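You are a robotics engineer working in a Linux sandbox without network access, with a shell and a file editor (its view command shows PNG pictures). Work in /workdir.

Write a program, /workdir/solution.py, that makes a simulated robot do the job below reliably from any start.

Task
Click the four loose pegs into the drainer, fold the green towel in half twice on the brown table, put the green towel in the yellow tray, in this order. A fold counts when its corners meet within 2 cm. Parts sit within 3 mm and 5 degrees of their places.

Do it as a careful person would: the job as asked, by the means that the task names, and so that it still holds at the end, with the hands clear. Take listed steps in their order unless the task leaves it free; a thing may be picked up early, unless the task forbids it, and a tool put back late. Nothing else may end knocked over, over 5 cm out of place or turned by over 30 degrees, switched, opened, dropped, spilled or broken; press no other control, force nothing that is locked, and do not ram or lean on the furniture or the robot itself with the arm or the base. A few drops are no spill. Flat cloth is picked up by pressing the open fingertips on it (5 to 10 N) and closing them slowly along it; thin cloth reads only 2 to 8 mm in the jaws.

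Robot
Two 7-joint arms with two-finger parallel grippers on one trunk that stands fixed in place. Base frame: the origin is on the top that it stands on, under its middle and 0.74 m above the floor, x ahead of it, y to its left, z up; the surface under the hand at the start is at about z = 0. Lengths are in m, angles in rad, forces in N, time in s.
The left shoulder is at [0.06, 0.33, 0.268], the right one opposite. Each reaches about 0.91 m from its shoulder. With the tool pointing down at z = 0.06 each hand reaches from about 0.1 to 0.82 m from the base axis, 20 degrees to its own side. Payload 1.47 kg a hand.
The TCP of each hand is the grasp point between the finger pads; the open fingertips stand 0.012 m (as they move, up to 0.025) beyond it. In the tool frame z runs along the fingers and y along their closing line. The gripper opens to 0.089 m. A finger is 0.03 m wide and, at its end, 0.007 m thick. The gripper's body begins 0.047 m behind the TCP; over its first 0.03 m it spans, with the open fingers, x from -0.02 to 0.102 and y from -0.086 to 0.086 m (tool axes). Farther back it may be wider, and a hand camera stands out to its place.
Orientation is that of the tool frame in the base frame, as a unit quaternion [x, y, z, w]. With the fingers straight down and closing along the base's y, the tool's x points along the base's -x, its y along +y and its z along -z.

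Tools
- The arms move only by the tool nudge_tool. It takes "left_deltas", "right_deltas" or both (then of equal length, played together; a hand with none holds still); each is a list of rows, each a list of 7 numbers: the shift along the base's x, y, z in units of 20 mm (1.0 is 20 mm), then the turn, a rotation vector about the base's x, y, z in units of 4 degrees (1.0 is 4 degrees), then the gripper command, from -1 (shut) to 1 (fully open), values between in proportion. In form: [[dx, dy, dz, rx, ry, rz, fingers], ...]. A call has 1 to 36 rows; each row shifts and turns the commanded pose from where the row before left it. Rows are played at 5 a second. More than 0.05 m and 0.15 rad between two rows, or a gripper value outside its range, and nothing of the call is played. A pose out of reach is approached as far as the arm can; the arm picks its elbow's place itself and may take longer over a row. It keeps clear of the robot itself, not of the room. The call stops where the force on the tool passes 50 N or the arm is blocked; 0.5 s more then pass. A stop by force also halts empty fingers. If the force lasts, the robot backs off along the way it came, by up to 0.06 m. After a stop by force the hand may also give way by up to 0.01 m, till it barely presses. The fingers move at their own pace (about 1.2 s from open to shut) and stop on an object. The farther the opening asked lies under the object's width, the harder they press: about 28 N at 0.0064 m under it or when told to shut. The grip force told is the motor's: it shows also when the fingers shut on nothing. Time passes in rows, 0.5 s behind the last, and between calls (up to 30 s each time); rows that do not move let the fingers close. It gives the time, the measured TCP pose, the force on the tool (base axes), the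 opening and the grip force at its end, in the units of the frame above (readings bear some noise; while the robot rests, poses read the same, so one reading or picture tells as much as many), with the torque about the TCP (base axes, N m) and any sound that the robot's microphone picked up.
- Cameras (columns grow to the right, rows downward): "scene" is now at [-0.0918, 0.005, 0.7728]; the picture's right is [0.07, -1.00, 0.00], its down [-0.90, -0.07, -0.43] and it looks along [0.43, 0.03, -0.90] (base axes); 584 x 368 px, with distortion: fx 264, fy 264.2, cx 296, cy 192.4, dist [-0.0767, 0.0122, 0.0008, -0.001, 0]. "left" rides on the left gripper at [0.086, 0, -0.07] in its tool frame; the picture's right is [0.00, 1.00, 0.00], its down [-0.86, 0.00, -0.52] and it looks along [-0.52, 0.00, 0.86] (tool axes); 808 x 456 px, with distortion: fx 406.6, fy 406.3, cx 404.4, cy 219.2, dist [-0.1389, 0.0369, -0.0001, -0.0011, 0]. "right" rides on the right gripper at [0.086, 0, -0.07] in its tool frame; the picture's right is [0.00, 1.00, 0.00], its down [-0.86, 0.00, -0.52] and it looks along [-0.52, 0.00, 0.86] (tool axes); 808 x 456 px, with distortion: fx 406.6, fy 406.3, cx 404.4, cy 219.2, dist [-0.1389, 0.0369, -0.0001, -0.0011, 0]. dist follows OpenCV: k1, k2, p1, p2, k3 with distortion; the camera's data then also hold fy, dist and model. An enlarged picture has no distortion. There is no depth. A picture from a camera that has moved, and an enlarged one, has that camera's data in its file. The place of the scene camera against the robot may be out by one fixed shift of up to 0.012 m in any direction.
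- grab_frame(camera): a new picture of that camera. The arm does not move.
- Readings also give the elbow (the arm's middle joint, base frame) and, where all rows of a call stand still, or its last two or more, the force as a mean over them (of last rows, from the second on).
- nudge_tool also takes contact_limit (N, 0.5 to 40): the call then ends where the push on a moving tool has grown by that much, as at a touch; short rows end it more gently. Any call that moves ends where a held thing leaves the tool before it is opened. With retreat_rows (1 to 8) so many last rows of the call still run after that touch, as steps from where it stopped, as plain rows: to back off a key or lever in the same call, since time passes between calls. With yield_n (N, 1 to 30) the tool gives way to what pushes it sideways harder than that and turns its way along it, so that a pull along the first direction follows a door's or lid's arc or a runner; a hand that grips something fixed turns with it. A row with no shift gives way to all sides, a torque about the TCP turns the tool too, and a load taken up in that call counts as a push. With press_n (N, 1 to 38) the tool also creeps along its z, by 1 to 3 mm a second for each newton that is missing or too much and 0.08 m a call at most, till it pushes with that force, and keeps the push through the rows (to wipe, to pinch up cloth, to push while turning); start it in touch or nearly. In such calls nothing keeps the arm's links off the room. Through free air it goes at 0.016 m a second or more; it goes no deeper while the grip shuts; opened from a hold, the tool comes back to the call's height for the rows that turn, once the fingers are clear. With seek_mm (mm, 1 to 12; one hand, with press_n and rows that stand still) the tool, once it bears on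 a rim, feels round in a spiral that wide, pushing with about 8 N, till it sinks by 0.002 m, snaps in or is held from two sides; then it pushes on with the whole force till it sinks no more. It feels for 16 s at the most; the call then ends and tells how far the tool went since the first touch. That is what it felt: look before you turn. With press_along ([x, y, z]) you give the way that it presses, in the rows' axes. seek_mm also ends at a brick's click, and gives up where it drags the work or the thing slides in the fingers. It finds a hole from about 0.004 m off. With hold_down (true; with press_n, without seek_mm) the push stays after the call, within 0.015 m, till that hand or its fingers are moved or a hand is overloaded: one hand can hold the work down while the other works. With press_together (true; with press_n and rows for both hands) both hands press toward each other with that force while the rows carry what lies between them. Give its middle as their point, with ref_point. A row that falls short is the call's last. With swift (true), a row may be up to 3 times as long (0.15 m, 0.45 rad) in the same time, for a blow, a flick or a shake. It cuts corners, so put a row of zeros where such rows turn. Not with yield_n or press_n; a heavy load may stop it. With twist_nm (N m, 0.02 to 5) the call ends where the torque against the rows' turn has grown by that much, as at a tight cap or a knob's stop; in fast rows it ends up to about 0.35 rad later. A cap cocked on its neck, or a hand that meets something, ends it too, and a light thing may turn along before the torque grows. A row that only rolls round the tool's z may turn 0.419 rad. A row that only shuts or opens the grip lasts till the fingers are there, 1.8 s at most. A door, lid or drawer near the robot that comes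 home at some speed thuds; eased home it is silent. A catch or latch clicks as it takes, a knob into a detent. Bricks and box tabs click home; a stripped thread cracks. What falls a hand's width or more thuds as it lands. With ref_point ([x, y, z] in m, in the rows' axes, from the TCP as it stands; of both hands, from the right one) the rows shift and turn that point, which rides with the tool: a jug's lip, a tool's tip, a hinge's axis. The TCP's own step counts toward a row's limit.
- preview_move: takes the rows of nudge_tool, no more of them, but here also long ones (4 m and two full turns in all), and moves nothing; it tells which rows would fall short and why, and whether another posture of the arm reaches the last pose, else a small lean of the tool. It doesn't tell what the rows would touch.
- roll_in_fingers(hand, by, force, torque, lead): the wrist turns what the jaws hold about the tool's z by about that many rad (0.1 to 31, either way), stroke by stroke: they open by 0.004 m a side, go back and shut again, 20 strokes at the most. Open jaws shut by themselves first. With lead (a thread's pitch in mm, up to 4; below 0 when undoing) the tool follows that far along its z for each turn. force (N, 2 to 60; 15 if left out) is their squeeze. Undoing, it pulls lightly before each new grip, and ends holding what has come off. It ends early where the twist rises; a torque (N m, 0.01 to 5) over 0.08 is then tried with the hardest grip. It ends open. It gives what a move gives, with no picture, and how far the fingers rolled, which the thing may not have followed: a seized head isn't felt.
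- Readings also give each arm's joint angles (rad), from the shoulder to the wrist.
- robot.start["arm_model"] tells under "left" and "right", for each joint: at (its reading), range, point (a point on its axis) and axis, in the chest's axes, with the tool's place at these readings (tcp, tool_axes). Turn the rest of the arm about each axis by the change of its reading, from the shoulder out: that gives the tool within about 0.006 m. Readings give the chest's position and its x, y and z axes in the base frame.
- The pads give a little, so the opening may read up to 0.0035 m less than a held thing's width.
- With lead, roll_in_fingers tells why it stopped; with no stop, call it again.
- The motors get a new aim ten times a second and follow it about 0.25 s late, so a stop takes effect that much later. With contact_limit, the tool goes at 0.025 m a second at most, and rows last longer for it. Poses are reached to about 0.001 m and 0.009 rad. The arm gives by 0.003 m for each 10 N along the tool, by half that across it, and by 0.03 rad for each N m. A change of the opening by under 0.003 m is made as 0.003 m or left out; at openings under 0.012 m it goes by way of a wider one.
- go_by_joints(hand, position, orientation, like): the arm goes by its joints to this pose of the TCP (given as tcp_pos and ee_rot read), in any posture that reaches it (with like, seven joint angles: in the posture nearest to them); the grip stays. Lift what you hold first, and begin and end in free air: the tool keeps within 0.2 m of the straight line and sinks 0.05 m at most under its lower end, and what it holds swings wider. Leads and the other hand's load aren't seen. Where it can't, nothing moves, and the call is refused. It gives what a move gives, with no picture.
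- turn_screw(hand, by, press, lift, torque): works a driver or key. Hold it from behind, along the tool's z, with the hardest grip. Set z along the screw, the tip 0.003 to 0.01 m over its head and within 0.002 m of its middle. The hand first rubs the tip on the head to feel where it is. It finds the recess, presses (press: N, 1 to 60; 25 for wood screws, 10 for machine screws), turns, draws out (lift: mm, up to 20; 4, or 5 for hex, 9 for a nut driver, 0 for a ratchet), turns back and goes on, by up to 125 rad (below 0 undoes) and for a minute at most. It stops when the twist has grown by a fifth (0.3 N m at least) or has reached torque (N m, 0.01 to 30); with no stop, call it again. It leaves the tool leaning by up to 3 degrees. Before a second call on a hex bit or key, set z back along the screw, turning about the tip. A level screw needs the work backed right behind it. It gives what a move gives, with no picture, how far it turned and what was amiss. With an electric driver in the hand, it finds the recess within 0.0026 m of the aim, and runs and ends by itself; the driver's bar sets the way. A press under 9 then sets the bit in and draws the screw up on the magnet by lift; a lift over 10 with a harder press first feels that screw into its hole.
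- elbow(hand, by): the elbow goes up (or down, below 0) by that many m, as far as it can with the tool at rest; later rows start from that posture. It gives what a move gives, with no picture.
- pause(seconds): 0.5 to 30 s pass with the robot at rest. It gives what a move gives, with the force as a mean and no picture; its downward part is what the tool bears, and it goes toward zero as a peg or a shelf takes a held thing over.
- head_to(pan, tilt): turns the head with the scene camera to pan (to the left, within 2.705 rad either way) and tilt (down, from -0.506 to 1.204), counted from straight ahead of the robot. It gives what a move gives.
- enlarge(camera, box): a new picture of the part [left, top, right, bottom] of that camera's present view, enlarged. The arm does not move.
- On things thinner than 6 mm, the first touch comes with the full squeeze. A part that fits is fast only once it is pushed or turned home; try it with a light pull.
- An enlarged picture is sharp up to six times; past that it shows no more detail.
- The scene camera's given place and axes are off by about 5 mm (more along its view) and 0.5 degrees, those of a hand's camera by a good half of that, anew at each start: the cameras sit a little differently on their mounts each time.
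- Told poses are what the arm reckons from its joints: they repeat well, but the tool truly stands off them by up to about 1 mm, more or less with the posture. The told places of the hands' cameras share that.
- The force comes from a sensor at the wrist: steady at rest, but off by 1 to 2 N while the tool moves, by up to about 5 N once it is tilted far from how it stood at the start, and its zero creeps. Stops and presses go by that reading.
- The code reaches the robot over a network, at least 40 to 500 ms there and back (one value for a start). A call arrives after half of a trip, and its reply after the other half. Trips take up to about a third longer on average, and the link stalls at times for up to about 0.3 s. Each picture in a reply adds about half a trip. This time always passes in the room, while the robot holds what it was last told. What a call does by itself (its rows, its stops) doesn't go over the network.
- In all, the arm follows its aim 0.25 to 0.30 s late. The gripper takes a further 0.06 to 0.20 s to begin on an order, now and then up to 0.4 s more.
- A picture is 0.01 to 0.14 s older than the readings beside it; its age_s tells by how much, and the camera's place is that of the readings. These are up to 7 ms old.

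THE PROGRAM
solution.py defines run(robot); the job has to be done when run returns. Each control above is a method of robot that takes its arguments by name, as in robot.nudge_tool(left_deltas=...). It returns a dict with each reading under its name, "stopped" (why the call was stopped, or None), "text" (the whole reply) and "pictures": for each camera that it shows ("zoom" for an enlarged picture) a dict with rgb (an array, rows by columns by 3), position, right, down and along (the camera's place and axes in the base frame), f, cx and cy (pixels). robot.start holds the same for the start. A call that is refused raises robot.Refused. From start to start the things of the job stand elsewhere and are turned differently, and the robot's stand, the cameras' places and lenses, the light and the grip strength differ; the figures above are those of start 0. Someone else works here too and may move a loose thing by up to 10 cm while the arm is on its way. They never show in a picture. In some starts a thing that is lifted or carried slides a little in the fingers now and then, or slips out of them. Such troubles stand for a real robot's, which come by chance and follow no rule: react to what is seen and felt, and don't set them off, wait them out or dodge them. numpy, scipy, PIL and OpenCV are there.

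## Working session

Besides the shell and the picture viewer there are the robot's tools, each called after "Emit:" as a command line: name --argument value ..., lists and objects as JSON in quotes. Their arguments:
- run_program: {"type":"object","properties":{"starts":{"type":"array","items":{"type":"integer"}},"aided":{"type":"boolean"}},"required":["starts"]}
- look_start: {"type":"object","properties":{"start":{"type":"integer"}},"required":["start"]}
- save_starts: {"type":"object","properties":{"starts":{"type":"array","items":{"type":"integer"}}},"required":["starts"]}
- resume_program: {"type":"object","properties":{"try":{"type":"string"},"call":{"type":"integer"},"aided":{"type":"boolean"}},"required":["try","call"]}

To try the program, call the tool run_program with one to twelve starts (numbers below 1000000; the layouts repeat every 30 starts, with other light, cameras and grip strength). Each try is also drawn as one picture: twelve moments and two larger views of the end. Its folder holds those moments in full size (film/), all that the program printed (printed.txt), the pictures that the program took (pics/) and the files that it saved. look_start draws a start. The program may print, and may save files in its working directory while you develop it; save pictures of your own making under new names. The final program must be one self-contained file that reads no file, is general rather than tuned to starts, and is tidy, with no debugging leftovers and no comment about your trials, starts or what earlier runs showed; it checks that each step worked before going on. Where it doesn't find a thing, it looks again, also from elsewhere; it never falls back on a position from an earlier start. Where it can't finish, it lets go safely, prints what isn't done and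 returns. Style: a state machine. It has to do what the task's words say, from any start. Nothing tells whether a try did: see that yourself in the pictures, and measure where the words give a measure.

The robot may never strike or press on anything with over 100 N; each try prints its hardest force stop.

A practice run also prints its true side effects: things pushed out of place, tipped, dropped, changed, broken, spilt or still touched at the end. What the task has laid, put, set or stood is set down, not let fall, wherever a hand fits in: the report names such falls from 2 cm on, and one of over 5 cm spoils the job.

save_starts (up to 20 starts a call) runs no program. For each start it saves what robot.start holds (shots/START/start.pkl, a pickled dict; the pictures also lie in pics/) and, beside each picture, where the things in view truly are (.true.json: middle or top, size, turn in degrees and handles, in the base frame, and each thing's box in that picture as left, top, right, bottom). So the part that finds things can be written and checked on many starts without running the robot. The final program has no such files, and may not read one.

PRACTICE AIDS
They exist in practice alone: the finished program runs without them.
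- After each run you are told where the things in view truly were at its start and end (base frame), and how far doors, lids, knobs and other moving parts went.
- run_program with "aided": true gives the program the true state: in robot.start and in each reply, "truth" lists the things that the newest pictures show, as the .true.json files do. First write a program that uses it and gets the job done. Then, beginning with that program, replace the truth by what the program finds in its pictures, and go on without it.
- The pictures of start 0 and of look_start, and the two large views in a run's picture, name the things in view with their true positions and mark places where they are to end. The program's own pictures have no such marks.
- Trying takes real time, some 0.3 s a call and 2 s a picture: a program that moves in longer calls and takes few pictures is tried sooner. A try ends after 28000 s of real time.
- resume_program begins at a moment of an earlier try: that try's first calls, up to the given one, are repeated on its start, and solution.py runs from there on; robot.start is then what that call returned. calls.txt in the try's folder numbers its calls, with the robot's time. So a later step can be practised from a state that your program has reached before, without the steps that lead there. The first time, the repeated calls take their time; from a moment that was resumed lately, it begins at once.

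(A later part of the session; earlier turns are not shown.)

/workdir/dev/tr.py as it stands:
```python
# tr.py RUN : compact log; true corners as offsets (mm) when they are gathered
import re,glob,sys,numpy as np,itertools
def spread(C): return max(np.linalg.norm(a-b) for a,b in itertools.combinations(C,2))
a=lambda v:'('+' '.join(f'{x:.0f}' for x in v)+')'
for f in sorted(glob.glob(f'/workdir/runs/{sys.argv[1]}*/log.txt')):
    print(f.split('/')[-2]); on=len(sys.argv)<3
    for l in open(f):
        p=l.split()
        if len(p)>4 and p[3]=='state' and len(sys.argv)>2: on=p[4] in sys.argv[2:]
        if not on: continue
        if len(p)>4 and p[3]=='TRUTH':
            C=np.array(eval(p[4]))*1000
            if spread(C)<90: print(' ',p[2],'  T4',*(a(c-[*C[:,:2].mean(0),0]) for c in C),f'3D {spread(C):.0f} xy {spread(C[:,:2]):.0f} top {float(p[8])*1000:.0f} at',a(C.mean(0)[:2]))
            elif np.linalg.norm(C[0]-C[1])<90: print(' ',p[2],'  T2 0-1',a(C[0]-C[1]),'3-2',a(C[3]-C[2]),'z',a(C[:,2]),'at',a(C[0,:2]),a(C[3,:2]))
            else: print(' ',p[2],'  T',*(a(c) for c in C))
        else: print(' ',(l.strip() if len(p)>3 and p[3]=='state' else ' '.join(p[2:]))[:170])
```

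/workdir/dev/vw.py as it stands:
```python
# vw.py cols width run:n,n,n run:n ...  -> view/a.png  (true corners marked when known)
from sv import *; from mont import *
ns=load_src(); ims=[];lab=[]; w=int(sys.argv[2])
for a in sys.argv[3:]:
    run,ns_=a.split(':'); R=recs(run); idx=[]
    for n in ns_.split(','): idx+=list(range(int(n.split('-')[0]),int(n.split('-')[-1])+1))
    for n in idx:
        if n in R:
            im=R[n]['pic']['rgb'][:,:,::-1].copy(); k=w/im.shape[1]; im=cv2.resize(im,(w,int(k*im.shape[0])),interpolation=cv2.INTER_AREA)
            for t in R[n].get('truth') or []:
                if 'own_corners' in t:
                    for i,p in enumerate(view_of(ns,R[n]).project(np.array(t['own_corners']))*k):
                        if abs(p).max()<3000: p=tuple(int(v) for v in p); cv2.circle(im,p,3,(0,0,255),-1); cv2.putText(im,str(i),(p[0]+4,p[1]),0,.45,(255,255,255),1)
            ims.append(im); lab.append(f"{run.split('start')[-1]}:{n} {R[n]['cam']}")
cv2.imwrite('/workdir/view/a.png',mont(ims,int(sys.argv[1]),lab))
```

Emit:
run_program --starts '[300,303,304,306,307,308,309,310,312,313,315,317]' --aided true

```text
start 300: the program ran to its end; ended at 842 s after 484 calls; force stops 0; side effects: none; picture: runs/066_start300/film.png
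truly, at the start (base frame, m): drainer peg middle [0.432, -0.254, 0.061], turned 55.0 degrees; drainer peg middle [0.391, -0.226, 0.061], turned 55.0 degrees; drainer peg middle [0.461, -0.213, 0.061], turned 55.0 degrees; drainer peg middle [0.42, -0.185, 0.061], turned 55.0 degrees; green towel middle [0.278, -0.026, 0.02], its own corners [[0.373, -0.005, 0.001], [0.283, 0.02, 0.001], [0.146, -0.044, 0.001], [0.229, -0.017, 0.025]], 19% lying open; brown table top [0.165, 0.03, 0.0], turned -90.0 degrees; yellow tray top [0.305, 0.338, 0.004], turned -108.0 degrees; peg block middle [0.426, -0.22, 0.01], turned 55.0 degrees; glassware drainer middle [0.225, -0.255, 0.064], turned 90.0 degrees; yellow tray middle [0.305, 0.338, 0.011], turned 72.0 degrees
truly, at the end (base frame, m): drainer peg middle [0.281, -0.284, 0.073], turned 56.0 degrees; drainer peg middle [0.281, -0.226, 0.073], turned 67.0 degrees; drainer peg middle [0.225, -0.284, 0.073], turned 57.0 degrees; drainer peg middle [0.225, -0.226, 0.073], turned 67.0 degrees; green towel middle [0.4, 0.204, 0.013], its own corners [[0.329, 0.127, 0.007], [0.326, 0.127, 0.006], [0.33, 0.128, 0.002], [0.335, 0.128, 0.001]], 25% lying open; brown table top [0.165, 0.03, 0.0], turned -90.0 degrees; yellow tray top [0.315, 0.338, 0.004], turned -108.0 degrees; peg block middle [0.426, -0.22, 0.01], turned 55.0 degrees; yellow tray middle [0.315, 0.338, 0.011], turned 72.0 degrees; glassware drainer middle [0.225, -0.255, 0.064], turned 90.0 degrees
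setback: the towel did not fold as it should
not done: the towel does not lie folded twice in the tray

start 303: the program ran to its end; ended at 546 s after 340 calls; force stops 0; side effects: none; picture: runs/066_start303/film.png
truly, at the start (base frame, m): drainer peg middle [0.438, -0.373, 0.061], turned 122.0 degrees; drainer peg middle [0.395, -0.399, 0.061], turned 122.0 degrees; drainer peg middle [0.411, -0.33, 0.061], turned 122.0 degrees; drainer peg middle [0.369, -0.357, 0.061], turned 122.0 degrees; green towel middle [0.181, -0.195, 0.021], its own corners [[0.285, -0.178, 0.001], [0.205, -0.139, 0.001], [0.072, -0.148, 0.001], [0.146, -0.167, 0.032]], 23% lying open; brown table top [0.165, -0.17, 0.0], turned -90.0 degrees; yellow tray top [0.227, 0.077, 0.004], turned -86.0 degrees; glassware drainer middle [0.225, -0.455, 0.064], turned 90.0 degrees; peg block middle [0.403, -0.365, 0.01], turned 122.0 degrees; yellow tray middle [0.227, 0.077, 0.011], turned 94.0 degrees
truly, at the end (base frame, m): drainer peg middle [0.225, -0.484, 0.073], turned 87.0 degrees; drainer peg middle [0.281, -0.484, 0.073], turned 99.0 degrees; drainer peg middle [0.281, -0.426, 0.073], turned 99.0 degrees; drainer peg middle [0.225, -0.426, 0.073], turned 100.0 degrees; green towel middle [0.231, 0.077, 0.008], its own corners [[0.137, 0.133, 0.008], [0.139, 0.131, 0.006], [0.141, 0.13, 0.024], [0.136, 0.134, 0.013]], 27% lying open; brown table top [0.165, -0.17, 0.0], turned -90.0 degrees; yellow tray top [0.233, 0.071, 0.004], turned -86.0 degrees; peg block middle [0.403, -0.365, 0.01], turned 122.0 degrees; glassware drainer middle [0.225, -0.455, 0.064], turned 90.0 degrees; yellow tray middle [0.233, 0.071, 0.011], turned 94.0 degrees
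done

start 304: the program ran to its end; ended at 594 s after 387 calls; force stops 0; side effects: none; picture: runs/066_start304/film.png
truly, at the start (base frame, m): drainer peg middle [0.025, 0.147, 0.061], turned -104.0 degrees; drainer peg middle [0.073, 0.134, 0.061], turned -104.0 degrees; drainer peg middle [0.013, 0.098, 0.061], turned -104.0 degrees; drainer peg middle [0.061, 0.086, 0.061], turned -104.0 degrees; green towel middle [0.142, -0.173, 0.021], its own corners [[0.047, -0.173, 0.001], [0.126, -0.221, 0.001], [0.262, -0.211, 0.001], [0.193, -0.211, 0.024]], 20% lying open; brown table top [0.285, -0.18, 0.0], turned 90.0 degrees; glassware drainer middle [0.225, 0.105, 0.064], turned -90.0 degrees; yellow tray middle [0.294, -0.476, 0.011], turned -64.0 degrees
truly, at the end (base frame, m): drainer peg middle [0.225, 0.076, 0.073], turned -63.0 degrees; drainer peg middle [0.224, 0.134, 0.073], turned -43.0 degrees; drainer peg middle [0.169, 0.076, 0.073], turned -94.0 degrees; drainer peg middle [0.169, 0.134, 0.073], turned -75.0 degrees; green towel middle [0.306, -0.477, 0.008], its own corners [[0.359, -0.378, 0.007], [0.357, -0.384, 0.009], [0.361, -0.383, 0.005], [0.357, -0.378, 0.006]], 27% lying open; brown table top [0.285, -0.18, 0.0], turned 90.0 degrees; yellow tray top [0.304, -0.483, 0.004], turned 116.0 degrees; yellow tray middle [0.304, -0.483, 0.011], turned -64.0 degrees; glassware drainer middle [0.225, 0.105, 0.064], turned -90.0 degrees; peg block middle [0.043, 0.116, 0.01], turned -104.0 degrees
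done

start 306: the program ran to its end; ended at 791 s after 447 calls; force stops 0; side effects: none; picture: runs/066_start306/film.png
truly, at the start (base frame, m): drainer peg middle [0.405, -0.026, 0.061], turned 102.0 degrees; drainer peg middle [0.356, -0.037, 0.061], turned 102.0 degrees; drainer peg middle [0.394, 0.023, 0.061], turned 102.0 degrees; drainer peg middle [0.345, 0.012, 0.061], turned 102.0 degrees; green towel middle [0.267, 0.178, 0.022], its own corners [[0.361, 0.233, 0.001], [0.278, 0.245, 0.001], [0.163, 0.209, 0.001], [0.224, 0.197, 0.033]], 21% lying open; brown table top [0.115, 0.18, 0.0], turned -90.0 degrees; peg block middle [0.375, -0.007, 0.01], turned 102.0 degrees; yellow tray middle [0.155, 0.533, 0.011], turned 81.0 degrees; glassware drainer middle [0.175, -0.105, 0.064], turned 90.0 degrees
truly, at the end (base frame, m): drainer peg middle [0.231, -0.134, 0.073], turned 109.0 degrees; drainer peg middle [0.175, -0.134, 0.073], turned 117.0 degrees; drainer peg middle [0.175, -0.076, 0.073], turned 120.0 degrees; drainer peg middle [0.231, -0.076, 0.073], turned 105.0 degrees; green towel middle [0.162, 0.541, 0.008], its own corners [[0.238, 0.463, 0.015], [0.24, 0.465, 0.008], [0.237, 0.465, 0.007], [0.238, 0.464, 0.005]], 27% lying open; brown table top [0.115, 0.18, 0.0], turned -90.0 degrees; yellow tray top [0.16, 0.544, 0.004], turned -99.0 degrees; peg block middle [0.375, -0.007, 0.01], turned 102.0 degrees; glassware drainer middle [0.175, -0.105, 0.064], turned 90.0 degrees; yellow tray middle [0.16, 0.544, 0.011], turned 81.0 degrees
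done

start 307: the program ran to its end; ended at 857 s after 519 calls; force stops 0; side effects: none; picture: runs/066_start307/film.png
truly, at the start (base frame, m): drainer peg middle [0.425, -0.392, 0.061], turned 58.0 degrees; drainer peg middle [0.382, -0.366, 0.061], turned 58.0 degrees; drainer peg middle [0.451, -0.349, 0.061], turned 58.0 degrees; drainer peg middle [0.408, -0.323, 0.061], turned 58.0 degrees; green towel middle [0.245, -0.173, 0.022], its own corners [[0.352, -0.132, 0.001], [0.265, -0.118, 0.001], [0.126, -0.191, 0.001], [0.234, -0.13, 0.033]], 18% lying open; brown table top [0.165, -0.17, 0.0], turned -90.0 degrees; yellow tray top [0.278, 0.05, 0.004], turned -82.0 degrees; glassware drainer middle [0.225, -0.455, 0.064], turned 90.0 degrees; peg block middle [0.417, -0.357, 0.01], turned 58.0 degrees; yellow tray middle [0.278, 0.05, 0.011], turned 98.0 degrees
truly, at the end (base frame, m): drainer peg middle [0.281, -0.484, 0.073], turned 36.0 degrees; drainer peg middle [0.281, -0.426, 0.073], turned 43.0 degrees; drainer peg middle [0.225, -0.426, 0.073], turned 32.0 degrees; drainer peg middle [0.225, -0.484, 0.073], turned 12.0 degrees; green towel middle [0.11, -0.044, 0.01], its own corners [[0.018, -0.052, 0.003], [0.022, -0.056, 0.002], [0.005, -0.07, 0.009], [0.003, -0.071, 0.009]], 23% lying open; brown table top [0.165, -0.17, 0.0], turned -90.0 degrees; yellow tray top [0.282, 0.044, 0.004], turned -82.0 degrees; peg block middle [0.417, -0.358, 0.01], turned 59.0 degrees; glassware drainer middle [0.225, -0.455, 0.064], turned 90.0 degrees; yellow tray middle [0.282, 0.044, 0.011], turned 98.0 degrees
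setback: the folded towel's end was not found
setback: the towel's end does not lie on the tray's rim
not done: the towel does not lie folded twice in the tray

start 308: the program ran to its end; ended at 880 s after 500 calls; force stops 0; side effects: none; picture: runs/066_start308/film.png
truly, at the start (base frame, m): drainer peg middle [0.408, -0.569, 0.061], turned 83.0 degrees; drainer peg middle [0.358, -0.562, 0.061], turned 83.0 degrees; drainer peg middle [0.414, -0.519, 0.061], turned 83.0 degrees; drainer peg middle [0.365, -0.513, 0.061], turned 83.0 degrees; green towel middle [0.254, -0.255, 0.021], its own corners [[0.357, -0.202, 0.001], [0.262, -0.198, 0.001], [0.147, -0.242, 0.001], [0.205, -0.242, 0.038]], 19% lying open; brown table top [0.115, -0.27, 0.0], turned -90.0 degrees; yellow tray top [0.248, 0.058, 0.004], turned -93.0 degrees; yellow tray middle [0.248, 0.058, 0.011], turned 87.0 degrees; peg block middle [0.386, -0.541, 0.01], turned 83.0 degrees
truly, at the end (base frame, m): drainer peg middle [0.231, -0.526, 0.073], turned 67.0 degrees; drainer peg middle [0.175, -0.526, 0.073], turned 61.0 degrees; drainer peg middle [0.232, -0.584, 0.073], turned 50.0 degrees; drainer peg middle [0.175, -0.584, 0.073], turned 33.0 degrees; green towel middle [0.328, -0.14, 0.01], its own corners [[0.214, -0.296, 0.001], [0.442, -0.28, 0.001], [0.482, -0.1, 0.007], [0.315, -0.075, 0.019]], 53% lying open; brown table top [0.115, -0.27, 0.0], turned -90.0 degrees; yellow tray top [0.256, 0.048, 0.004], turned -93.0 degrees; peg block middle [0.387, -0.541, 0.01], turned 83.0 degrees; glassware drainer middle [0.175, -0.555, 0.064], turned 90.0 degrees; yellow tray middle [0.256, 0.048, 0.011], turned 87.0 degrees
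not done: the towel does not lie folded twice in the tray

start 309: the program ran to its end; ended at 844 s after 487 calls; force stops 0; side effects: none; picture: runs/066_start309/film.png
truly, at the start (base frame, m): drainer peg middle [0.398, -0.199, 0.061], turned 61.0 degrees; drainer peg middle [0.355, -0.174, 0.061], turned 61.0 degrees; drainer peg middle [0.423, -0.155, 0.061], turned 61.0 degrees; drainer peg middle [0.379, -0.131, 0.061], turned 61.0 degrees; green towel middle [0.188, -0.006, 0.022], its own corners [[0.287, -0.016, 0.001], [0.203, 0.04, 0.001], [0.068, 0.027, 0.001], [0.153, 0.049, 0.001]], 19% lying open; brown table top [0.165, 0.03, 0.0], turned -90.0 degrees; yellow tray top [0.316, 0.312, 0.004], turned -69.0 degrees; peg block middle [0.389, -0.165, 0.01], turned 61.0 degrees; glassware drainer middle [0.225, -0.255, 0.064], turned 90.0 degrees; yellow tray middle [0.316, 0.312, 0.011], turned 111.0 degrees
truly, at the end (base frame, m): drainer peg middle [0.225, -0.226, 0.073], turned 74.0 degrees; drainer peg middle [0.281, -0.284, 0.073], turned 46.0 degrees; drainer peg middle [0.28, -0.226, 0.073], turned 61.0 degrees; drainer peg middle [0.225, -0.284, 0.073], turned 44.0 degrees; green towel middle [0.245, 0.094, 0.01], its own corners [[0.401, 0.012, 0.001], [0.279, -0.054, 0.011], [0.294, 0.193, 0.002], [0.195, 0.273, 0.001]], 42% lying open; brown table top [0.165, 0.03, 0.0], turned -90.0 degrees; yellow tray top [0.323, 0.312, 0.004], turned -70.0 degrees; peg block middle [0.389, -0.165, 0.01], turned 61.0 degrees; glassware drainer middle [0.225, -0.255, 0.064], turned 90.0 degrees; yellow tray middle [0.323, 0.312, 0.011], turned 110.0 degrees
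setback: the towel in the tray is not neatly folded
not done: the towel does not lie folded twice in the tray

start 310: the program ran to its end; ended at 872 s after 492 calls; force stops 0; side effects: none; picture: runs/066_start310/film.png
truly, at the start (base frame, m): drainer peg middle [0.381, 0.004, 0.061], turned 78.0 degrees; drainer peg middle [0.332, 0.014, 0.061], turned 78.0 degrees; drainer peg middle [0.391, 0.053, 0.061], turned 78.0 degrees; drainer peg middle [0.342, 0.063, 0.061], turned 78.0 degrees; green towel middle [0.169, 0.126, 0.025], its own corners [[0.271, 0.174, 0.001], [0.172, 0.179, 0.001], [0.052, 0.09, 0.001], [0.154, 0.174, 0.008]], 18% lying open; brown table top [0.115, 0.18, 0.0], turned -90.0 degrees; peg block middle [0.362, 0.034, 0.01], turned 78.0 degrees; glassware drainer middle [0.175, -0.105, 0.064], turned 90.0 degrees; yellow tray middle [0.212, 0.544, 0.011], turned 111.0 degrees
truly, at the end (base frame, m): drainer peg middle [0.231, -0.134, 0.073], turned 70.0 degrees; drainer peg middle [0.175, -0.076, 0.073], turned 86.0 degrees; drainer peg middle [0.231, -0.076, 0.073], turned 39.0 degrees; drainer peg middle [0.175, -0.134, 0.073], turned 46.0 degrees; green towel middle [0.257, 0.296, 0.004], its own corners [[0.306, 0.464, 0.003], [0.155, 0.41, 0.033], [0.279, 0.112, 0.004], [0.44, 0.178, 0.001]], 72% lying open; brown table top [0.115, 0.18, 0.0], turned -90.0 degrees; yellow tray top [0.216, 0.552, 0.004], turned -69.0 degrees; yellow tray middle [0.216, 0.552, 0.011], turned 111.0 degrees; glassware drainer middle [0.175, -0.105, 0.064], turned 90.0 degrees; peg block middle [0.362, 0.034, 0.01], turned 79.0 degrees
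setback: the towel in the tray is not neatly folded
not done: the towel does not lie folded twice in the tray

start 312: the program ran to its end; ended at 783 s after 440 calls; force stops 0; side effects: none; picture: runs/066_start312/film.png
truly, at the start (base frame, m): drainer peg middle [0.465, -0.405, 0.061], turned 110.0 degrees; drainer peg middle [0.418, -0.422, 0.061], turned 110.0 degrees; drainer peg middle [0.448, -0.358, 0.061], turned 110.0 degrees; drainer peg middle [0.401, -0.375, 0.061], turned 110.0 degrees; green towel middle [0.289, -0.156, 0.021], its own corners [[0.39, -0.126, 0.001], [0.291, -0.111, 0.001], [0.165, -0.193, 0.001], [0.258, -0.128, 0.041]], 21% lying open; brown table top [0.165, -0.17, 0.0], turned -90.0 degrees; yellow tray top [0.246, 0.11, 0.004], turned -57.0 degrees; yellow tray middle [0.246, 0.11, 0.011], turned 123.0 degrees; glassware drainer middle [0.225, -0.455, 0.064], turned 90.0 degrees; peg block middle [0.433, -0.39, 0.01], turned 110.0 degrees
truly, at the end (base frame, m): drainer peg middle [0.281, -0.426, 0.073], turned 98.0 degrees; drainer peg middle [0.281, -0.484, 0.073], turned 91.0 degrees; drainer peg middle [0.225, -0.484, 0.073], turned 62.0 degrees; drainer peg middle [0.225, -0.426, 0.073], turned 74.0 degrees; green towel middle [0.246, 0.096, 0.008], its own corners [[0.136, 0.091, 0.005], [0.135, 0.095, 0.005], [0.135, 0.1, 0.005], [0.146, 0.108, 0.011]], 27% lying open; brown table top [0.165, -0.17, 0.0], turned -90.0 degrees; yellow tray top [0.254, 0.1, 0.004], turned -57.0 degrees; peg block middle [0.433, -0.39, 0.01], turned 110.0 degrees; glassware drainer middle [0.225, -0.455, 0.064], turned 90.0 degrees; yellow tray middle [0.254, 0.1, 0.011], turned 123.0 degrees
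done

start 313: the program ran to its end; ended at 530 s after 328 calls; force stops 0; side effects: none; picture: runs/066_start313/film.png
truly, at the start (base frame, m): drainer peg middle [0.007, 0.182, 0.061], turned -100.0 degrees; drainer peg middle [0.057, 0.174, 0.061], turned -100.0 degrees; drainer peg middle [-0.001, 0.132, 0.061], turned -100.0 degrees; drainer peg middle [0.048, 0.124, 0.061], turned -100.0 degrees; green towel middle [0.22, -0.077, 0.025], its own corners [[0.113, -0.133, 0.001], [0.209, -0.131, 0.001], [0.339, -0.073, 0.001], [0.244, -0.117, 0.02]], 19% lying open; brown table top [0.285, -0.08, 0.0], turned 90.0 degrees; yellow tray top [0.272, -0.448, 0.004], turned 80.0 degrees; glassware drainer middle [0.225, 0.205, 0.064], turned -90.0 degrees
truly, at the end (base frame, m): drainer peg middle [0.225, 0.176, 0.073], turned -31.0 degrees; drainer peg middle [0.225, 0.234, 0.073], turned -42.0 degrees; drainer peg middle [0.169, 0.234, 0.073], turned -58.0 degrees; drainer peg middle [0.169, 0.176, 0.073], turned -63.0 degrees; green towel middle [0.275, -0.454, 0.007], its own corners [[0.175, -0.501, 0.005], [0.178, -0.502, 0.008], [0.174, -0.506, 0.011], [0.187, -0.497, 0.025]], 27% lying open; brown table top [0.285, -0.08, 0.0], turned 90.0 degrees; yellow tray top [0.28, -0.452, 0.004], turned 80.0 degrees; yellow tray middle [0.28, -0.452, 0.011], turned -100.0 degrees; glassware drainer middle [0.225, 0.205, 0.064], turned -90.0 degrees; peg block middle [0.028, 0.153, 0.01], turned -99.0 degrees
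done

start 315: the program ran to its end; ended at 472 s after 313 calls; force stops 0; side effects: none; picture: runs/066_start315/film.png
truly, at the start (base frame, m): drainer peg middle [0.03, 0.146, 0.061], turned -92.0 degrees; drainer peg middle [0.08, 0.145, 0.061], turned -92.0 degrees; drainer peg middle [0.028, 0.096, 0.061], turned -92.0 degrees; drainer peg middle [0.078, 0.095, 0.061], turned -92.0 degrees; green towel middle [0.236, -0.116, 0.022], its own corners [[0.126, -0.159, 0.001], [0.215, -0.166, 0.001], [0.358, -0.126, 0.001], [0.258, -0.147, 0.037]], 19% lying open; brown table top [0.285, -0.18, 0.0], turned 90.0 degrees; yellow tray top [0.291, -0.439, 0.004], turned 105.0 degrees; glassware drainer middle [0.225, 0.105, 0.064], turned -90.0 degrees; yellow tray middle [0.291, -0.439, 0.011], turned -75.0 degrees; peg block middle [0.054, 0.12, 0.01], turned -92.0 degrees
truly, at the end (base frame, m): drainer peg middle [0.225, 0.134, 0.073], turned -15.0 degrees; drainer peg middle [0.169, 0.076, 0.073], turned -77.0 degrees; drainer peg middle [0.225, 0.076, 0.073], turned -49.0 degrees; drainer peg middle [0.169, 0.134, 0.073], turned -69.0 degrees; green towel middle [0.306, -0.439, 0.007], its own corners [[0.378, -0.358, 0.005], [0.375, -0.356, 0.006], [0.377, -0.35, 0.009], [0.367, -0.366, 0.022]], 27% lying open; brown table top [0.285, -0.18, 0.0], turned 90.0 degrees; yellow tray top [0.3, -0.444, 0.004], turned 105.0 degrees; yellow tray middle [0.3, -0.444, 0.011], turned -75.0 degrees; glassware drainer middle [0.225, 0.105, 0.064], turned -90.0 degrees; peg block middle [0.054, 0.12, 0.01], turned -92.0 degrees
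done

start 317: the program ran to its end; ended at 809 s after 497 calls; force stops 0; side effects: tea towel is still touched; picture: runs/066_start317/film.png
truly, at the start (base frame, m): drainer peg middle [0.395, -0.541, 0.061], turned 95.0 degrees; drainer peg middle [0.345, -0.545, 0.061], turned 95.0 degrees; drainer peg middle [0.391, -0.491, 0.061], turned 95.0 degrees; drainer peg middle [0.341, -0.495, 0.061], turned 95.0 degrees; green towel middle [0.266, -0.268, 0.018], its own corners [[0.37, -0.22, 0.001], [0.274, -0.216, 0.001], [0.161, -0.239, 0.001], [0.22, -0.265, 0.029]], 20% lying open; brown table top [0.115, -0.22, 0.0], turned -90.0 degrees; yellow tray top [0.23, 0.111, 0.004], turned -58.0 degrees; peg block middle [0.368, -0.518, 0.01], turned 95.0 degrees; glassware drainer middle [0.175, -0.505, 0.064], turned 90.0 degrees; yellow tray middle [0.23, 0.111, 0.011], turned 122.0 degrees
truly, at the end (base frame, m): drainer peg middle [0.231, -0.534, 0.073], turned 78.0 degrees; drainer peg middle [0.175, -0.476, 0.073], turned 81.0 degrees; drainer peg middle [0.175, -0.534, 0.073], turned 76.0 degrees; drainer peg middle [0.231, -0.476, 0.073], turned 92.0 degrees; green towel middle [0.119, 0.006, 0.028], its own corners [[0.211, -0.01, 0.005], [0.118, 0.011, 0.001], [0.058, 0.002, 0.007], [0.08, -0.001, 0.001]], 16% lying open; brown table top [0.115, -0.22, 0.0], turned -90.0 degrees; yellow tray top [0.237, 0.103, 0.004], turned -58.0 degrees; peg block middle [0.368, -0.518, 0.01], turned 95.0 degrees; glassware drainer middle [0.175, -0.505, 0.064], turned 90.0 degrees; yellow tray middle [0.237, 0.103, 0.011], turned 122.0 degrees
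setback: the towel in the tray is not neatly folded
not done: the towel does not lie folded twice in the tray
```

```bash
cd /workdir; python dev/sq.py 066; python dev/tr.py 066 draw_back fold_twice carry check_towel | grep -v " v[0-9]* \(end left\|end right\|box\|elbow\)" | grep -v "state" | sed 's/^ *//; s/  */ /g' | cut -c1-120 | awk '/^066/{print; next} {printf "%s | ", $0} /packet|SETBACK/{print ""}' | sed 's/v[0-9]* T2 0-1/T2/g; s/ at ([^|]*//g' | cut -c1-1500; grep -c " tap " runs/066*/log.txt
```

```text
300 room SZ n w2.4 T n w3.2 O s291 E SZ h13 IRON n w1.9 n T n w4.9 O s331 E h0 w2.4 O s338 SZ h13 w1.6 n w3.2 T h3 w2.4 O s380 E SZ n w2.4 T n w2.7 O s364 SZ h1 w2.4 h2 w2.4 O s348 SZ h0 w2.4 h2 w2.4 O s350 SZ f0 f1 w2.4/2.4 F1 draw_back o12 F2 o12 carry !the_towel_did_not_fold! PD room
303 room SZ n w5.1 T h2 w2.7 O s364 E h4 w2.4 O s341 SZ h3 w2.4 h15 IRON h16 w2.7 O s404 E h0 w2.4 O s346 SZ f0 f0 w2.4/2.4 F1 draw_back o22 o20 F2 o19 carry o9 check_towel towel_done tidy_up
304 room SZ h0 none n w3.5 T n w1.6 n w1.9 O s326 SZ h11 IRON h0 w3.2 h0 w2.4 O s349 SZ n w2.4 h2 w2.4 O s327 SZ h1 w2.4 h1 w2.4 O s352 SZ f2 f0 w2.4/2.4 F1 draw_back o19 F2 o18 carry o26 check_towel towel_done tidy_up
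306 room SZ n w8.4 T n w4.9 O s302 SZ n w3.5 T h11 IRON h11 w2.3 O s311 E h0 w0.0 h0 w2.3 O s327 SZ n h2 w2.3 T n w1.7 h4 w2.3 O s384 E h1 w2.3 O s368 SZ f0 f0 h4 w2.9 h2 w2.3 O s354 SZ f0 f0 w2.3/2.3 F1 draw_back o14 F2 o14 carry o22 check_towel towel_done tidy_up
307 room SZ n n w4.0 T n w2.9 O s315 SZ h2 w2.4 h0 w2.4 O s350 SZ f8 f0 w2.4/2.4 F1 draw_back o14 F2 o13 !the_folded_towel's_end_was! PD room SZ n w1.9 h6 w4.5 O s388 SZ h3 w2.4 none T n w2.4 O s296 E SZ h3 w2.4 n T h5 w2.4 O s400 E h2 w2.4 O s345 SZ f0 f1 w2.4/2.4 F1 draw_back o21 o18 F2 o18 carry o-8 !the_towel's_end_does_not! PD room
308 room SZ n w6.8 T n w0.0 n w7.6 O s317 E n SZ n w6.4 n T n w4.4 O s351 E SZ n w2.0 none T h1 w2.4 O s360 E SZ n w2.4 h6 w2.4 O s295 SZ n w9.2 T n w5.2 O s386 E h3 w2.4 O s343 SZ n w2.0 h0 w2.4 O s296 SZ h0 w2.4 h5 w2.4 O s342 SZ f2 f14 IRON f13 h2 w2.4 T n w5.6 O s346
309 room SZ n w4.1 T h0 w3.6 O s334 E SZ h4 w2.4 n T n w1.7 n w2.4 O s395 E h0 w2.9 O s351 SZ f0 f0 w2.4/2.4 F1 draw_back o19 F2 o18 carry o12 check_towel !the_towel_in_the_tray! PD room SZ h7 w1.9 T NOTAIL SZ n w2.9 T n w2.9 O s310 E h0 w2.4 O s313 SZ h5 w2.4 T n w2.9 O s337 E h0 w2.4 O s356
310 room SZ n w5.9 T h17 IRON n w2.3 O s333 E SZ n w3.6 h14 IRON h13 w2.3 O s310 SZ h2 w2.3 h2 w2.3 O s350 SZ f0 f4 w2.3/2.3 F1 draw_back o15 F2 o15 carry o25 check_towel !the_towel_in_the_tray! PD room SZ h1 w2.0 T NOTAIL SZ n w11.5 T n w2.9 O s362 E h9 IRON h3 w2.3 O s326 SZ h17 IRON h3 w2.3 h6 w2.3 O s352
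312 room SZ n w6.4 T n w3.6 O s343 E h3 w2.4 O s334 SZ n w2.8 h0 w2.4 O s382 SZ n w12.0 n T n w3.2 O s392 E h0 w2.4 O s329 SZ n w2.0 h16 IRON h17 w2.4 O s325 SZ h1 w2.4 h2 w2.4 O s348 SZ f0 f2 w2.4/2.4 F1 draw_back o14 F2 o14 carry o26 check_towel towel_done tidy_up
313 room SZ none n w6.8 T h13 IRON h6 w2.4 O s380 E h0 w2.4 O s341 SZ h0 w2.4 h6 w2.8 O s352 SZ f0 f2 w2.4/2.4 F1 draw_back o12 F2 o12 carry o24 check_towel towel_done tidy_up
315 room SZ n w2.8 T n w6.7 O s330 E h0 w2.0 O s343 SZ h0 w2.5 h4 w2.5 O s349 SZ f0 f4 w2.5/2.5 F1 draw_back o16 F2 o14 carry o25 check_towel towel_done tidy_up
317 room SZ n w7.0 T n w4.4 O s324 SZ n w6.7 T n w1.9 O s297 SZ n w3.0 h2 w2.2 O s331 SZ h0 w2.2 h2 w2.2 O s350 SZ f0 f1 h3 w2.2 h0 w2.2 O s352 SZ h0 w2.2 none T n w2.2 O s374 E h4 w2.2 O s351 SZ f0 f0 w2.2/2.2 F1 draw_back o12 F2 o12 carry o20 check_towel !the_towel_in_the_tray! PD room SZ h1 w2.2 T NOTAIL
066_start300
v74 overhang 0.012 | T2 (5 2 -1) 3-2 (5 1 0) z (26 27 1 1)| T2 (5 2 -1) 3-2 (5 1 0) z (26 27 1 1)| v76 overhang 0.0115 | v77 end held 0.0024 | T2 (5 1 -1) 3-2 (5 1 0) z (30 31 1 1)| v79 excess 0.01056 | T2 (4 0 1) 3-2 (5 1 0) z (102 101 1 1)| v80 excess 0.00828 | T2 (4 1 2) 3-2 (6 1 0) z (105 103 1 1)| v81 excess -0.007696 | T2 (3 1 2) 3-2 (5 0 0) z (108 106 1 1)| v83 T4 (2 11 33) (-4 2 25) (-1 -7 2) (4 -6 1) 3D 36 xy 18 top 33| v84 T4 (-0 1 8) (-4 -1 6) (-0 -0 2) (5 1 1) 3D 10 xy 9 top 32| v85 T4 (-0 1 8) (-4 -1 6) (-0 -0 2) (5 1 1) 3D 10 xy 9 top 32| v85 SETBACK the towel did not fold as it should | 
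066_start303
v50 overhang 0.0225 | T2 (-10 -11 -5) 3-2 (-41 1 11) z (8 13 13 24)| v51 overhang 0.0195 | T2 (-9 -11 -5) 3-2 (-41 0 12) z (8 13 14 26)| T2 (-10 -11 -5) 3-2 (-41 0 12) z (8 13 14 26)| v53 overhang 0.019 | v54 end held 0.0068 | T2 (-10 -12 -5) 3-2 (-36 22 23) z (8 13 22 45)| v56 excess 0.005281 | T2 (-10 -12 -3) 3-2 (-35 18 30) z (11 14 91 121)| v57 excess 0.004664 | T2 (-10 -12 -3) 3-2 (-35 19 30) z (11 14 92 122)| v58 excess 0.001434 | T2 (-10 -12 -3) 3-2 (-34 18 30) z (11 14 94 124)| v60 T4 (-14 -11 9) (-4 -1 13) (30 14 14) (-10 -2 40) 3D 51 xy 51 top 45| v61 T4 (-10 -4 10) (0 8 11) (17 2 35) (-8 -8 19) 3D 37 xy 28 top 44| v62 T4 (-10 -4 10) (0 8 11) (17 2 35) (-8 -8 19) 3D 37 xy 28 top 44| v63 overhang 0.009 | v64 stopped stopped in row 8 (left hand): the held thing left the tool; the commanded pose is now the measured one | v64 end held 0.0041 | v65 T4 (-10 -3 9) (0 9 11) (17 2 35) (-8 -7 19) 3D 38 xy 27 top 41| v66 T4 (-1 -2 8) (1 0 6) (2 3 23) (-2 -2 13) 3D 17 xy 6 top 26| v67 packet ([0.364,0.3541] 1.59 [0.1904,0.1419]) 0.02617 -0.02269 | 
v67 T4 (-1 -2 8) (1 0 6) (2 3 23) (-2 -2 13) 3D 17 xy 6 top 23| 066_start304
v57 overhang 0.019 | T2 (-8 2 4) 3-2 (-10 -2 0) z (28 24 1 1)| T2 (-8 2 4) 3-2 (-10 -2 0) z (28 24 1 1)| v59 overhang 0.018 | v60 end held 0.0027 | T2 (-8 2 3) 3-2 (-10 -2 0) z (41 38 1 1)| v62 excess 0.008707 | T2 (-8 3 2) 3-2 (-9 -3 0) z (115 113 1 1)| v63 excess 0.008403 | T2 (-7 2 2) 3-2 (-9 -2 0) z (118 116 1 1)| v64 excess -0.00806 | T2 (-9 3 3) 3-2 (-9 -3 0) z (120 117 1 1)| v66 T4 (-3 -3 32) (3 -11 36) (4 9 1) (-5 6 1) 3D 40 xy 20 top 39| v67 T4 (-3 3 2) (2 -3 5) (4 2 1) (-4 -1 1) 3D 9 xy 9 top 36| v68 T4 (-3 3 2) (2 -3 5) (4 2 1) (-4 -1 1) 3D 9 xy 9 top 36| v69 overhang 0.0255 | v70 end held 0.0065 | v71 T4 (-3 3 2) (2 -3 5) (4 2 1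) (-4 -1 1) 3D 9 xy 9 top 49| v72 T4 (-2 2 7) (2 -3 9) (3 1 5) (-3 -1 6) 3D 7 xy 6 top 38| v73 packet ([0.3633,-0.549] 1.561 [0.1942,0.1424]) 0.02675 -0.02572 | 
v73 T4 (-2 2 7) (2 -3 9) (3 1 5) (-3 -1 6) 3D 7 xy 6 top 19| 066_start306
v68 overhang 0.014 | T2 (1 8 -9) 3-2 (-1 0 -2) z (27 36 3 1)| T2 (1 8 -9) 3-2 (0 0 -2) z (27 36 3 1)| v70 overhang 0.014 | v71 end held 0.0029 | T2 (-2 15 -8) 3-2 (0 0 -2) z (36 44 3 1)| v73 excess 0.007851 | T2 (-2 17 -5) 3-2 (-1 -1 -2) z (112 117 3 1)| v74 excess -0.001336 | T2 (-2 17 -5) 3-2 (-1 0 -2) z (114 119 3 1)| v76 T4 (2 10 36) (4 -0 25) (-2 -4 3) (-2 -4 1) 3D 38 xy 15 top 37| v77 T4 (0 -2 12) (2 -2 3) (-2 2 3) (-0 2 1) 3D 11 xy 4 top 36| v78 T4 (0 -2 12) (2 -2 3) (-2 2 3) (-0 2 1) 3D 11 xy 4 top 36| v79 overhang 0.0215 | v80 end held 0.0043 | v81 T4 (1 -2 12) (1 -2 3) (-1 2 3) (-0 2 1) 3D 11 xy 4 top 44| v82 T4 (-1 -1 14) (1 -2 8) (0 1 7) (0 1 5) 3D 9 xy 3 top 34| v83 packet ([0.3465,0.6345] 1.565 [0.1936,0.142]) 0.02712 -0.0278 | 
v83 T4 (-1 0 15) (1 -2 8) (0 1 7) (0 1 5) 3D 10 xy 3 top 20| 066_start307
v45 overhang 0.0135 | T2 (16 -9 0) 3-2 (57 -39 -15) z (1 1 24 9)| T2 (16 -8 0) 3-2 (57 -39 -15) z (1 1 24 9)| v47 overhang 0.013 | v48 end held 0.0019 | T2 (16 -8 0) 3-2 (42 -26 -29) z (1 1 37 8)| v50 SETBACK the folded towel's end was not found | 
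v82 overhang 0.021 | T2 (-5 2 10) 3-2 (1 -1 3) z (12 2 16 19)| v83 overhang 0.0185 | T2 (-5 1 10) 3-2 (1 -1 3) z (12 2 17 20)| T2 (-6 1 9) 3-2 (1 -1 3) z (11 2 17 20)| v85 overhang 0.0175 | v86 end held 0.0029 | T2 (-6 1 9) 3-2 (0 -2 1) z (11 2 33 34)| v88 excess 0.007229 | T2 (-6 3 10) 3-2 (-2 0 0) z (12 2 108 108)| v89 excess 0.007634 | T2 (-5 3 10) 3-2 (-3 -1 0) z (12 2 110 110)| v90 excess 0.003496 | T2 (-5 3 10) 3-2 (-2 0 0) z (12 2 111 111)| v92 T4 (-6 -12 13) (-1 -16 2) (5 14 40) (3 15 39) 3D 49 xy 31 top 61| v93 T4 (-2 12 4) (4 10 2) (0 -10 9) (-2 -12 10) 3D 25 xy 24 top 31| v94 T4 (-2 12 4) (4 10 2) (0 -10 9) (-2 -12 10) 3D 25 xy 24 top 31| v95 overhang -0.008 | v95 SETBACK the towel's end does not lie on the tray's rim | 
066_start308
066_start309
v50 overhang 0.019 | T2 (6 -10 9) 3-2 (5 3 -2) z (23 14 3 1)| T2 (6 -10 9) 3-2 (6 3 -2) z (23 14 3 1)| v52 overhang 0.0185 | v53 end held 0.0029 | T2 (11 -7 -6) 3-2 (6 3 -2) z (24 30 3 1)| v55 excess 0.008332 | T2 (10 -6 -5) 3-2 (7 1 -1) z (100 105 2 1)| v56 excess 0.008037 | T2 (10 -6 -5) 3-2 (7 1 -1) z (102 107 2 1)| v57 excess -0.0001584 | T2 (10 -6 -6) 3-2 (6 1 -1) z (104 110 2 1)| v59 T4 (12 19 33) (-1 14 41) (-8 -17 4) (-2 -16 1) 3D 50 xy 41 top 44| v60 T4 (10 6 16) (-2 -0 15) (-6 -4 5) (-0 -2 1) 3D 21 xy 18 top 35| v61 T4 (10 6 16) (-2 -0 15) (-6 -4 5) (-0 -2 1) 3D 21 xy 18 top 35| v62 overhang 0.0125 | v63 end held 0.0108 | v64 T4 (10 6 16) (-2 -0 15) (-6 -4 5) (-0 -2 1) 3D 21 xy 18 top 42| v65 T4 (7 8 18) (-0 -2 18) (-5 -4 8) (-1 -1 5) 3D 20 xy 17 top 27| v66 packet ([0.3658,0.4762] 1.571 [0.205,0.155]) 0.02721 -0.01802 | 
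v66 T4 (6 7 18) (0 -3 17) (-5 -4 8) (-1 -1 5) 3D 18 xy 16 top 23| v66 SETBACK the towel in the tray is not neatly folded | 
066_start310
v51 overhang 0.015 | T2 (3 2 -7) 3-2 (12 7 -1) z (19 26 13 12)| T2 (3 2 -7) 3-2 (12 7 -1) z (19 26 13 12)| v53 overhang 0.015 | v54 end held 0.0029 | T2 (3 4 0) 3-2 (12 7 -1) z (35 35 13 12)| v56 excess 0.009011 | T2 (4 2 3) 3-2 (11 7 -1) z (107 104 13 12)| v57 excess 0.0002759 | T2 (3 2 3) 3-2 (11 7 -1) z (110 107 13 12)| v59 T4 (4 3 36) (3 -3 31) (-9 -4 16) (2 3 12) 3D 25 xy 15 top 37| v60 T4 (3 -4 11) (4 -4 10) (-6 2 6) (-1 6 3) 3D 13 xy 12 top 35| v61 T4 (3 -4 11) (4 -4 10) (-6 2 6) (-1 6 3) 3D 13 xy 12 top 35| v62 overhang 0.025 | v63 end held 0.0043 | v64 T4 (3 -3 12) (5 -4 10) (-6 3 5) (-1 5 3) 3D 14 xy 13 top 46| v65 T4 (2 -2 16) (4 -3 14) (-4 2 11) (-0 3 8) 3D 10 xy 9 top 36| v66 packet ([0.3538,0.6665] 1.606 [0.2092,0.1613]) 0.03172 -0.009653 | 
v66 T4 (2 -2 16) (4 -3 14) (-4 2 11) (-0 3 8) 3D 10 xy 9 top 18| v66 SETBACK the towel in the tray is not neatly folded | 
066_start312
v67 overhang 0.0145 | T2 (6 -2 -6) 3-2 (5 10 -15) z (1 7 44 29)| T2 (6 -1 -8) 3-2 (5 10 -15) z (1 9 44 29)| v69 overhang 0.014 | v70 end held 0.0028 | T2 (6 -1 -8) 3-2 (2 12 -11) z (1 9 48 37)| v72 excess 0.008196 | T2 (5 -2 -9) 3-2 (6 9 -7) z (1 10 117 110)| v73 excess 0.008224 | T2 (5 -2 -9) 3-2 (6 10 -7) z (1 10 119 112)| v74 excess -0.008055 | T2 (5 -1 -9) 3-2 (5 11 -8) z (1 10 122 114)| v76 T4 (3 -4 1) (-2 -2 10) (-2 -4 18) (0 10 28) 3D 31 xy 14 top 35| v77 T4 (4 -1 1) (-2 1 2) (-3 -2 3) (2 3 12) 3D 12 xy 7 top 32| v78 T4 (4 -1 1) (-2 1 2) (-3 -2 3) (2 3 12) 3D 12 xy 7 top 32| v79 overhang 0.0255 | v80 end held 0.014 | v81 T4 (4 -1 1) (-2 1 2) (-3 -2 3) (2 3 11) 3D 11 xy 7 top 46| v82 T4 (5 -6 5) (1 -4 5) (-3 -2 5) (-3 12 11) 3D 21 xy 21 top 38| v83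 packet ([0.3701,0.3407] 1.597 [0.1923,0.1481]) 0.02692 -0.02165 | 
v83 T4 (5 -6 5) (1 -4 5) (-3 -2 5) (-3 12 11) 3D 21 xy 20 top 30| 066_start313
v48 overhang 0.0125 | T2 (3 8 -6) 3-2 (9 1 -4) z (1 7 27 23)| T2 (2 8 -6) 3-2 (9 1 -3) z (1 7 26 23)| v50 overhang 0.012 | v51 end held 0.0028 | T2 (2 8 -6) 3-2 (9 0 -1) z (1 7 30 29)| v53 excess 0.006439 | T2 (1 8 -6) 3-2 (11 -1 -3) z (1 7 107 104)| v54 excess 0.006238 | T2 (1 8 -6) 3-2 (10 -1 -2) z (1 7 108 106)| v55 excess -0.007003 | T2 (2 8 -6) 3-2 (11 -1 -3) z (1 7 110 107)| v57 T4 (0 11 1) (-2 3 7) (-4 -1 29) (5 -14 33) 3D 41 xy 25 top 35| v58 T4 (-0 6 1) (-2 -2 5) (-5 2 7) (8 -6 22) 3D 25 xy 16 top 33| v59 T4 (-0 6 1) (-2 -2 5) (-5 2 7) (8 -6 22) 3D 25 xy 16 top 33| v60 overhang 0.024 | v61 end held 0.0052 | v62 T4 (-0 6 1) (-2 -2 5) (-5 2 7) (8 -6 22) 3D 25 xy 16 top 50| v63 T4 (0 4 5) (-1 1 8) (-5 3 11) (5 -7 25) 3D 23 xy 14 top 38| v64 packet ([0.3668,-0.452] 1.571 [0.192,0.143]) 0.02684 -0.02818 | 
v64 T4 (0 4 5) (-1 1 8) (-5 3 11) (5 -7 25) 3D 23 xy 14 top 25| 066_start315
v46 overhang 0.0155 | T2 (6 8 -1) 3-2 (14 1 -10) z (1 2 28 18)| T2 (6 7 -1) 3-2 (14 1 -10) z (1 2 28 18)| v48 overhang 0.014 | v49 end held 0.0028 | T2 (6 7 -1) 3-2 (18 0 -9) z (1 2 33 24)| v51 excess 0.007742 | T2 (4 7 -1) 3-2 (19 -2 -9) z (1 2 108 99)| v52 excess 0.007243 | T2 (4 8 -1) 3-2 (19 -2 -9) z (1 2 110 101)| v53 excess -0.006785 | T2 (5 8 -1) 3-2 (20 -2 -9) z (1 2 112 103)| v55 T4 (2 12 1) (-3 4 2) (-5 5 24) (7 -20 31) 3D 44 xy 32 top 37| v56 T4 (1 5 1) (-4 -2 2) (-6 4 5) (9 -8 18) 3D 23 xy 19 top 32| v57 T4 (1 5 1) (-4 -2 2) (-6 4 5) (9 -8 18) 3D 23 xy 19 top 32| v58 overhang 0.025 | v59 end held 0.0048 | v60 T4 (1 5 1) (-4 -2 2) (-6 5 5) (9 -8 18) 3D 24 xy 20 top 52| v61 T4 (1 4 5) (-2 2 6) (-6 4 9) (6 -10 22) 3D 23 xy 18 top 37| v62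 packet ([0.3673,-0.5472] 1.553 [0.1943,0.1434]) 0.02669 -0.02486 | 
v62 T4 (1 3 5) (-2 1 6) (-6 5 9) (6 -10 22) 3D 23 xy 19 top 22| 066_start317
v72 overhang 0.012 | T2 (8 1 -4) 3-2 (6 1 -1) z (19 23 2 1)| T2 (8 1 -4) 3-2 (5 1 -1) z (19 23 2 1)| v74 overhang 0.0115 | v75 end held 0.003 | T2 (7 2 3) 3-2 (5 1 -1) z (33 30 2 1)| v77 excess 0.01012 | T2 (8 2 2) 3-2 (5 1 -1) z (108 106 2 1)| v78 excess -0.00214 | T2 (8 2 2) 3-2 (6 1 -1) z (111 109 2 1)| v80 T4 (2 9 34) (-6 7 28) (-1 -8 2) (5 -8 1) 3D 37 xy 19 top 40| v81 T4 (-2 4 10) (-6 1 10) (0 -3 3) (6 -2 1) 3D 15 xy 12 top 33| v82 T4 (-2 4 10) (-6 1 10) (0 -3 3) (6 -2 1) 3D 15 xy 12 top 33| v83 overhang 0.0205 | v84 end held 0.0104 | v85 T4 (-2 4 10) (-6 1 10) (0 -3 3) (6 -2 1) 3D 15 xy 12 top 45| v86 T4 (-7 10 16) (-2 -2 14) (2 -4 7) (6 -4 5) 3D 22 xy 19 top 31| v87 packet ([0.3438,0.279] 1.571 [0.204,0.161]) 0.02905 -0.01503 | 
v87 T4 (-7 10 16) (-2 -2 14) (2 -4 7) (6 -4 5) 3D 22 xy 19 top 24| v87 SETBACK the towel in the tray is not neatly folded | 
runs/066_start300/log.txt:4
runs/066_start303/log.txt:4
runs/066_start304/log.txt:4
runs/066_start306/log.txt:4
runs/066_start307/log.txt:4
runs/066_start308/log.txt:4
runs/066_start309/log.txt:4
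runs/066_start310/log.txt:4
runs/066_start312/log.txt:4
runs/066_start313/log.txt:4
runs/066_start315/log.txt:4
runs/066_start317/log.txt:4
```

```bash
cd /workdir/dev; grep -h "state fold_once" ../runs/066_start30[37]/log.txt; grep -h " box \| end .*stripe" ../runs/066_start3{00,03,07,10,17}/log.txt | cut -c1-110; python vw.py 4 495 066_start303:47-50 066_start307:42-45 066_start300:85-86 066_start310:65-66 066_start317:83-85,87 066_start312:79-81,83
```

```text
c256 t403 v48 state fold_once 972
c227 t334 v43 state fold_once 709
c430 t718 v80 state fold_once 1578
c390 t682 v71 end left [0.4389,0.2665] stripe 0.1395 depth 0.222 inside -0.00334
c393 t685 v72 end right [0.4543,-0.1064] stripe 0.1405 depth 0.222 inside -0.0009173
c419 t733 v75 box ([0.377,0.0956] 1.526 [0.3174,0.1468]) width 0.1412
c449 t779 v85 box ([0.3824,0.1917] 1.548 [0.1219,0.1564]) width 0.1531
c246 t385 v47 end left [0.451,0.1783] stripe 0.128 depth 0.218 inside -0.001239
c249 t388 v48 end right [0.4519,-0.1901] stripe 0.1305 depth 0.22 inside -0.001259
c277 t436 v52 box ([0.3764,0.0215] 1.512 [0.3062,0.149]) width 0.1367
c307 t485 v62 box ([0.3622,0.1163] 1.486 [0.122,0.1466]) width 0.143
c217 t316 v42 end left [0.4489,0.1712] stripe 0.1385 depth 0.22 inside -0.007974
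c220 t320 v43 end right [0.4538,-0.1971] stripe 0.142 depth 0.224 inside 0.001106
c245 t365 v46 box ([0.3715,0.0138] 1.544 [0.3153,0.1425]) width 0.1381
c420 t694 v79 end left [0.4532,0.1685] stripe 0.13 depth 0.22 inside -0.005589
c423 t698 v80 end right [0.4497,-0.2001] stripe 0.132 depth 0.222 inside 0.004589
c451 t750 v84 box ([0.3754,0.0174] 1.533 [0.3094,0.1522]) width 0.1381
c481 t800 v94 box ([0.3669,0.0977] 1.529 [0.1498,0.1466]) width 0.1456
c255 t433 v48 end left [0.4323,0.5002] stripe 0.141 depth 0.222 inside -0.001107
c258 t438 v49 end right [0.4303,0.1295] stripe 0.141 depth 0.224 inside -0.001906
c284 t487 v52 box ([0.3533,0.3438] 1.534 [0.3095,0.1466]) width 0.1441
c311 t532 v61 box ([0.3636,0.4435] 1.571 [0.105,0.147]) width 0.147
c266 t420 v51 end left [0.3941,0.1361] stripe nan depth 0.188 inside -0.003343
c269 t424 v52 end right [0.4248,-0.2361] stripe 0.141 depth 0.22 inside -0.0002789
c368 t596 v69 end left [0.4253,0.119] stripe 0.141 depth 0.222 inside -0.004173
c371 t598 v70 end right [0.4335,-0.2533] stripe 0.143 depth 0.224 inside 0.0004385
c396 t644 v73 box ([0.3533,-0.0408] 1.527 [0.3098,0.1457]) width 0.1425
c423 t685 v82 box ([0.3554,0.0548] 1.571 [0.1125,0.1545]) width 0.15
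```

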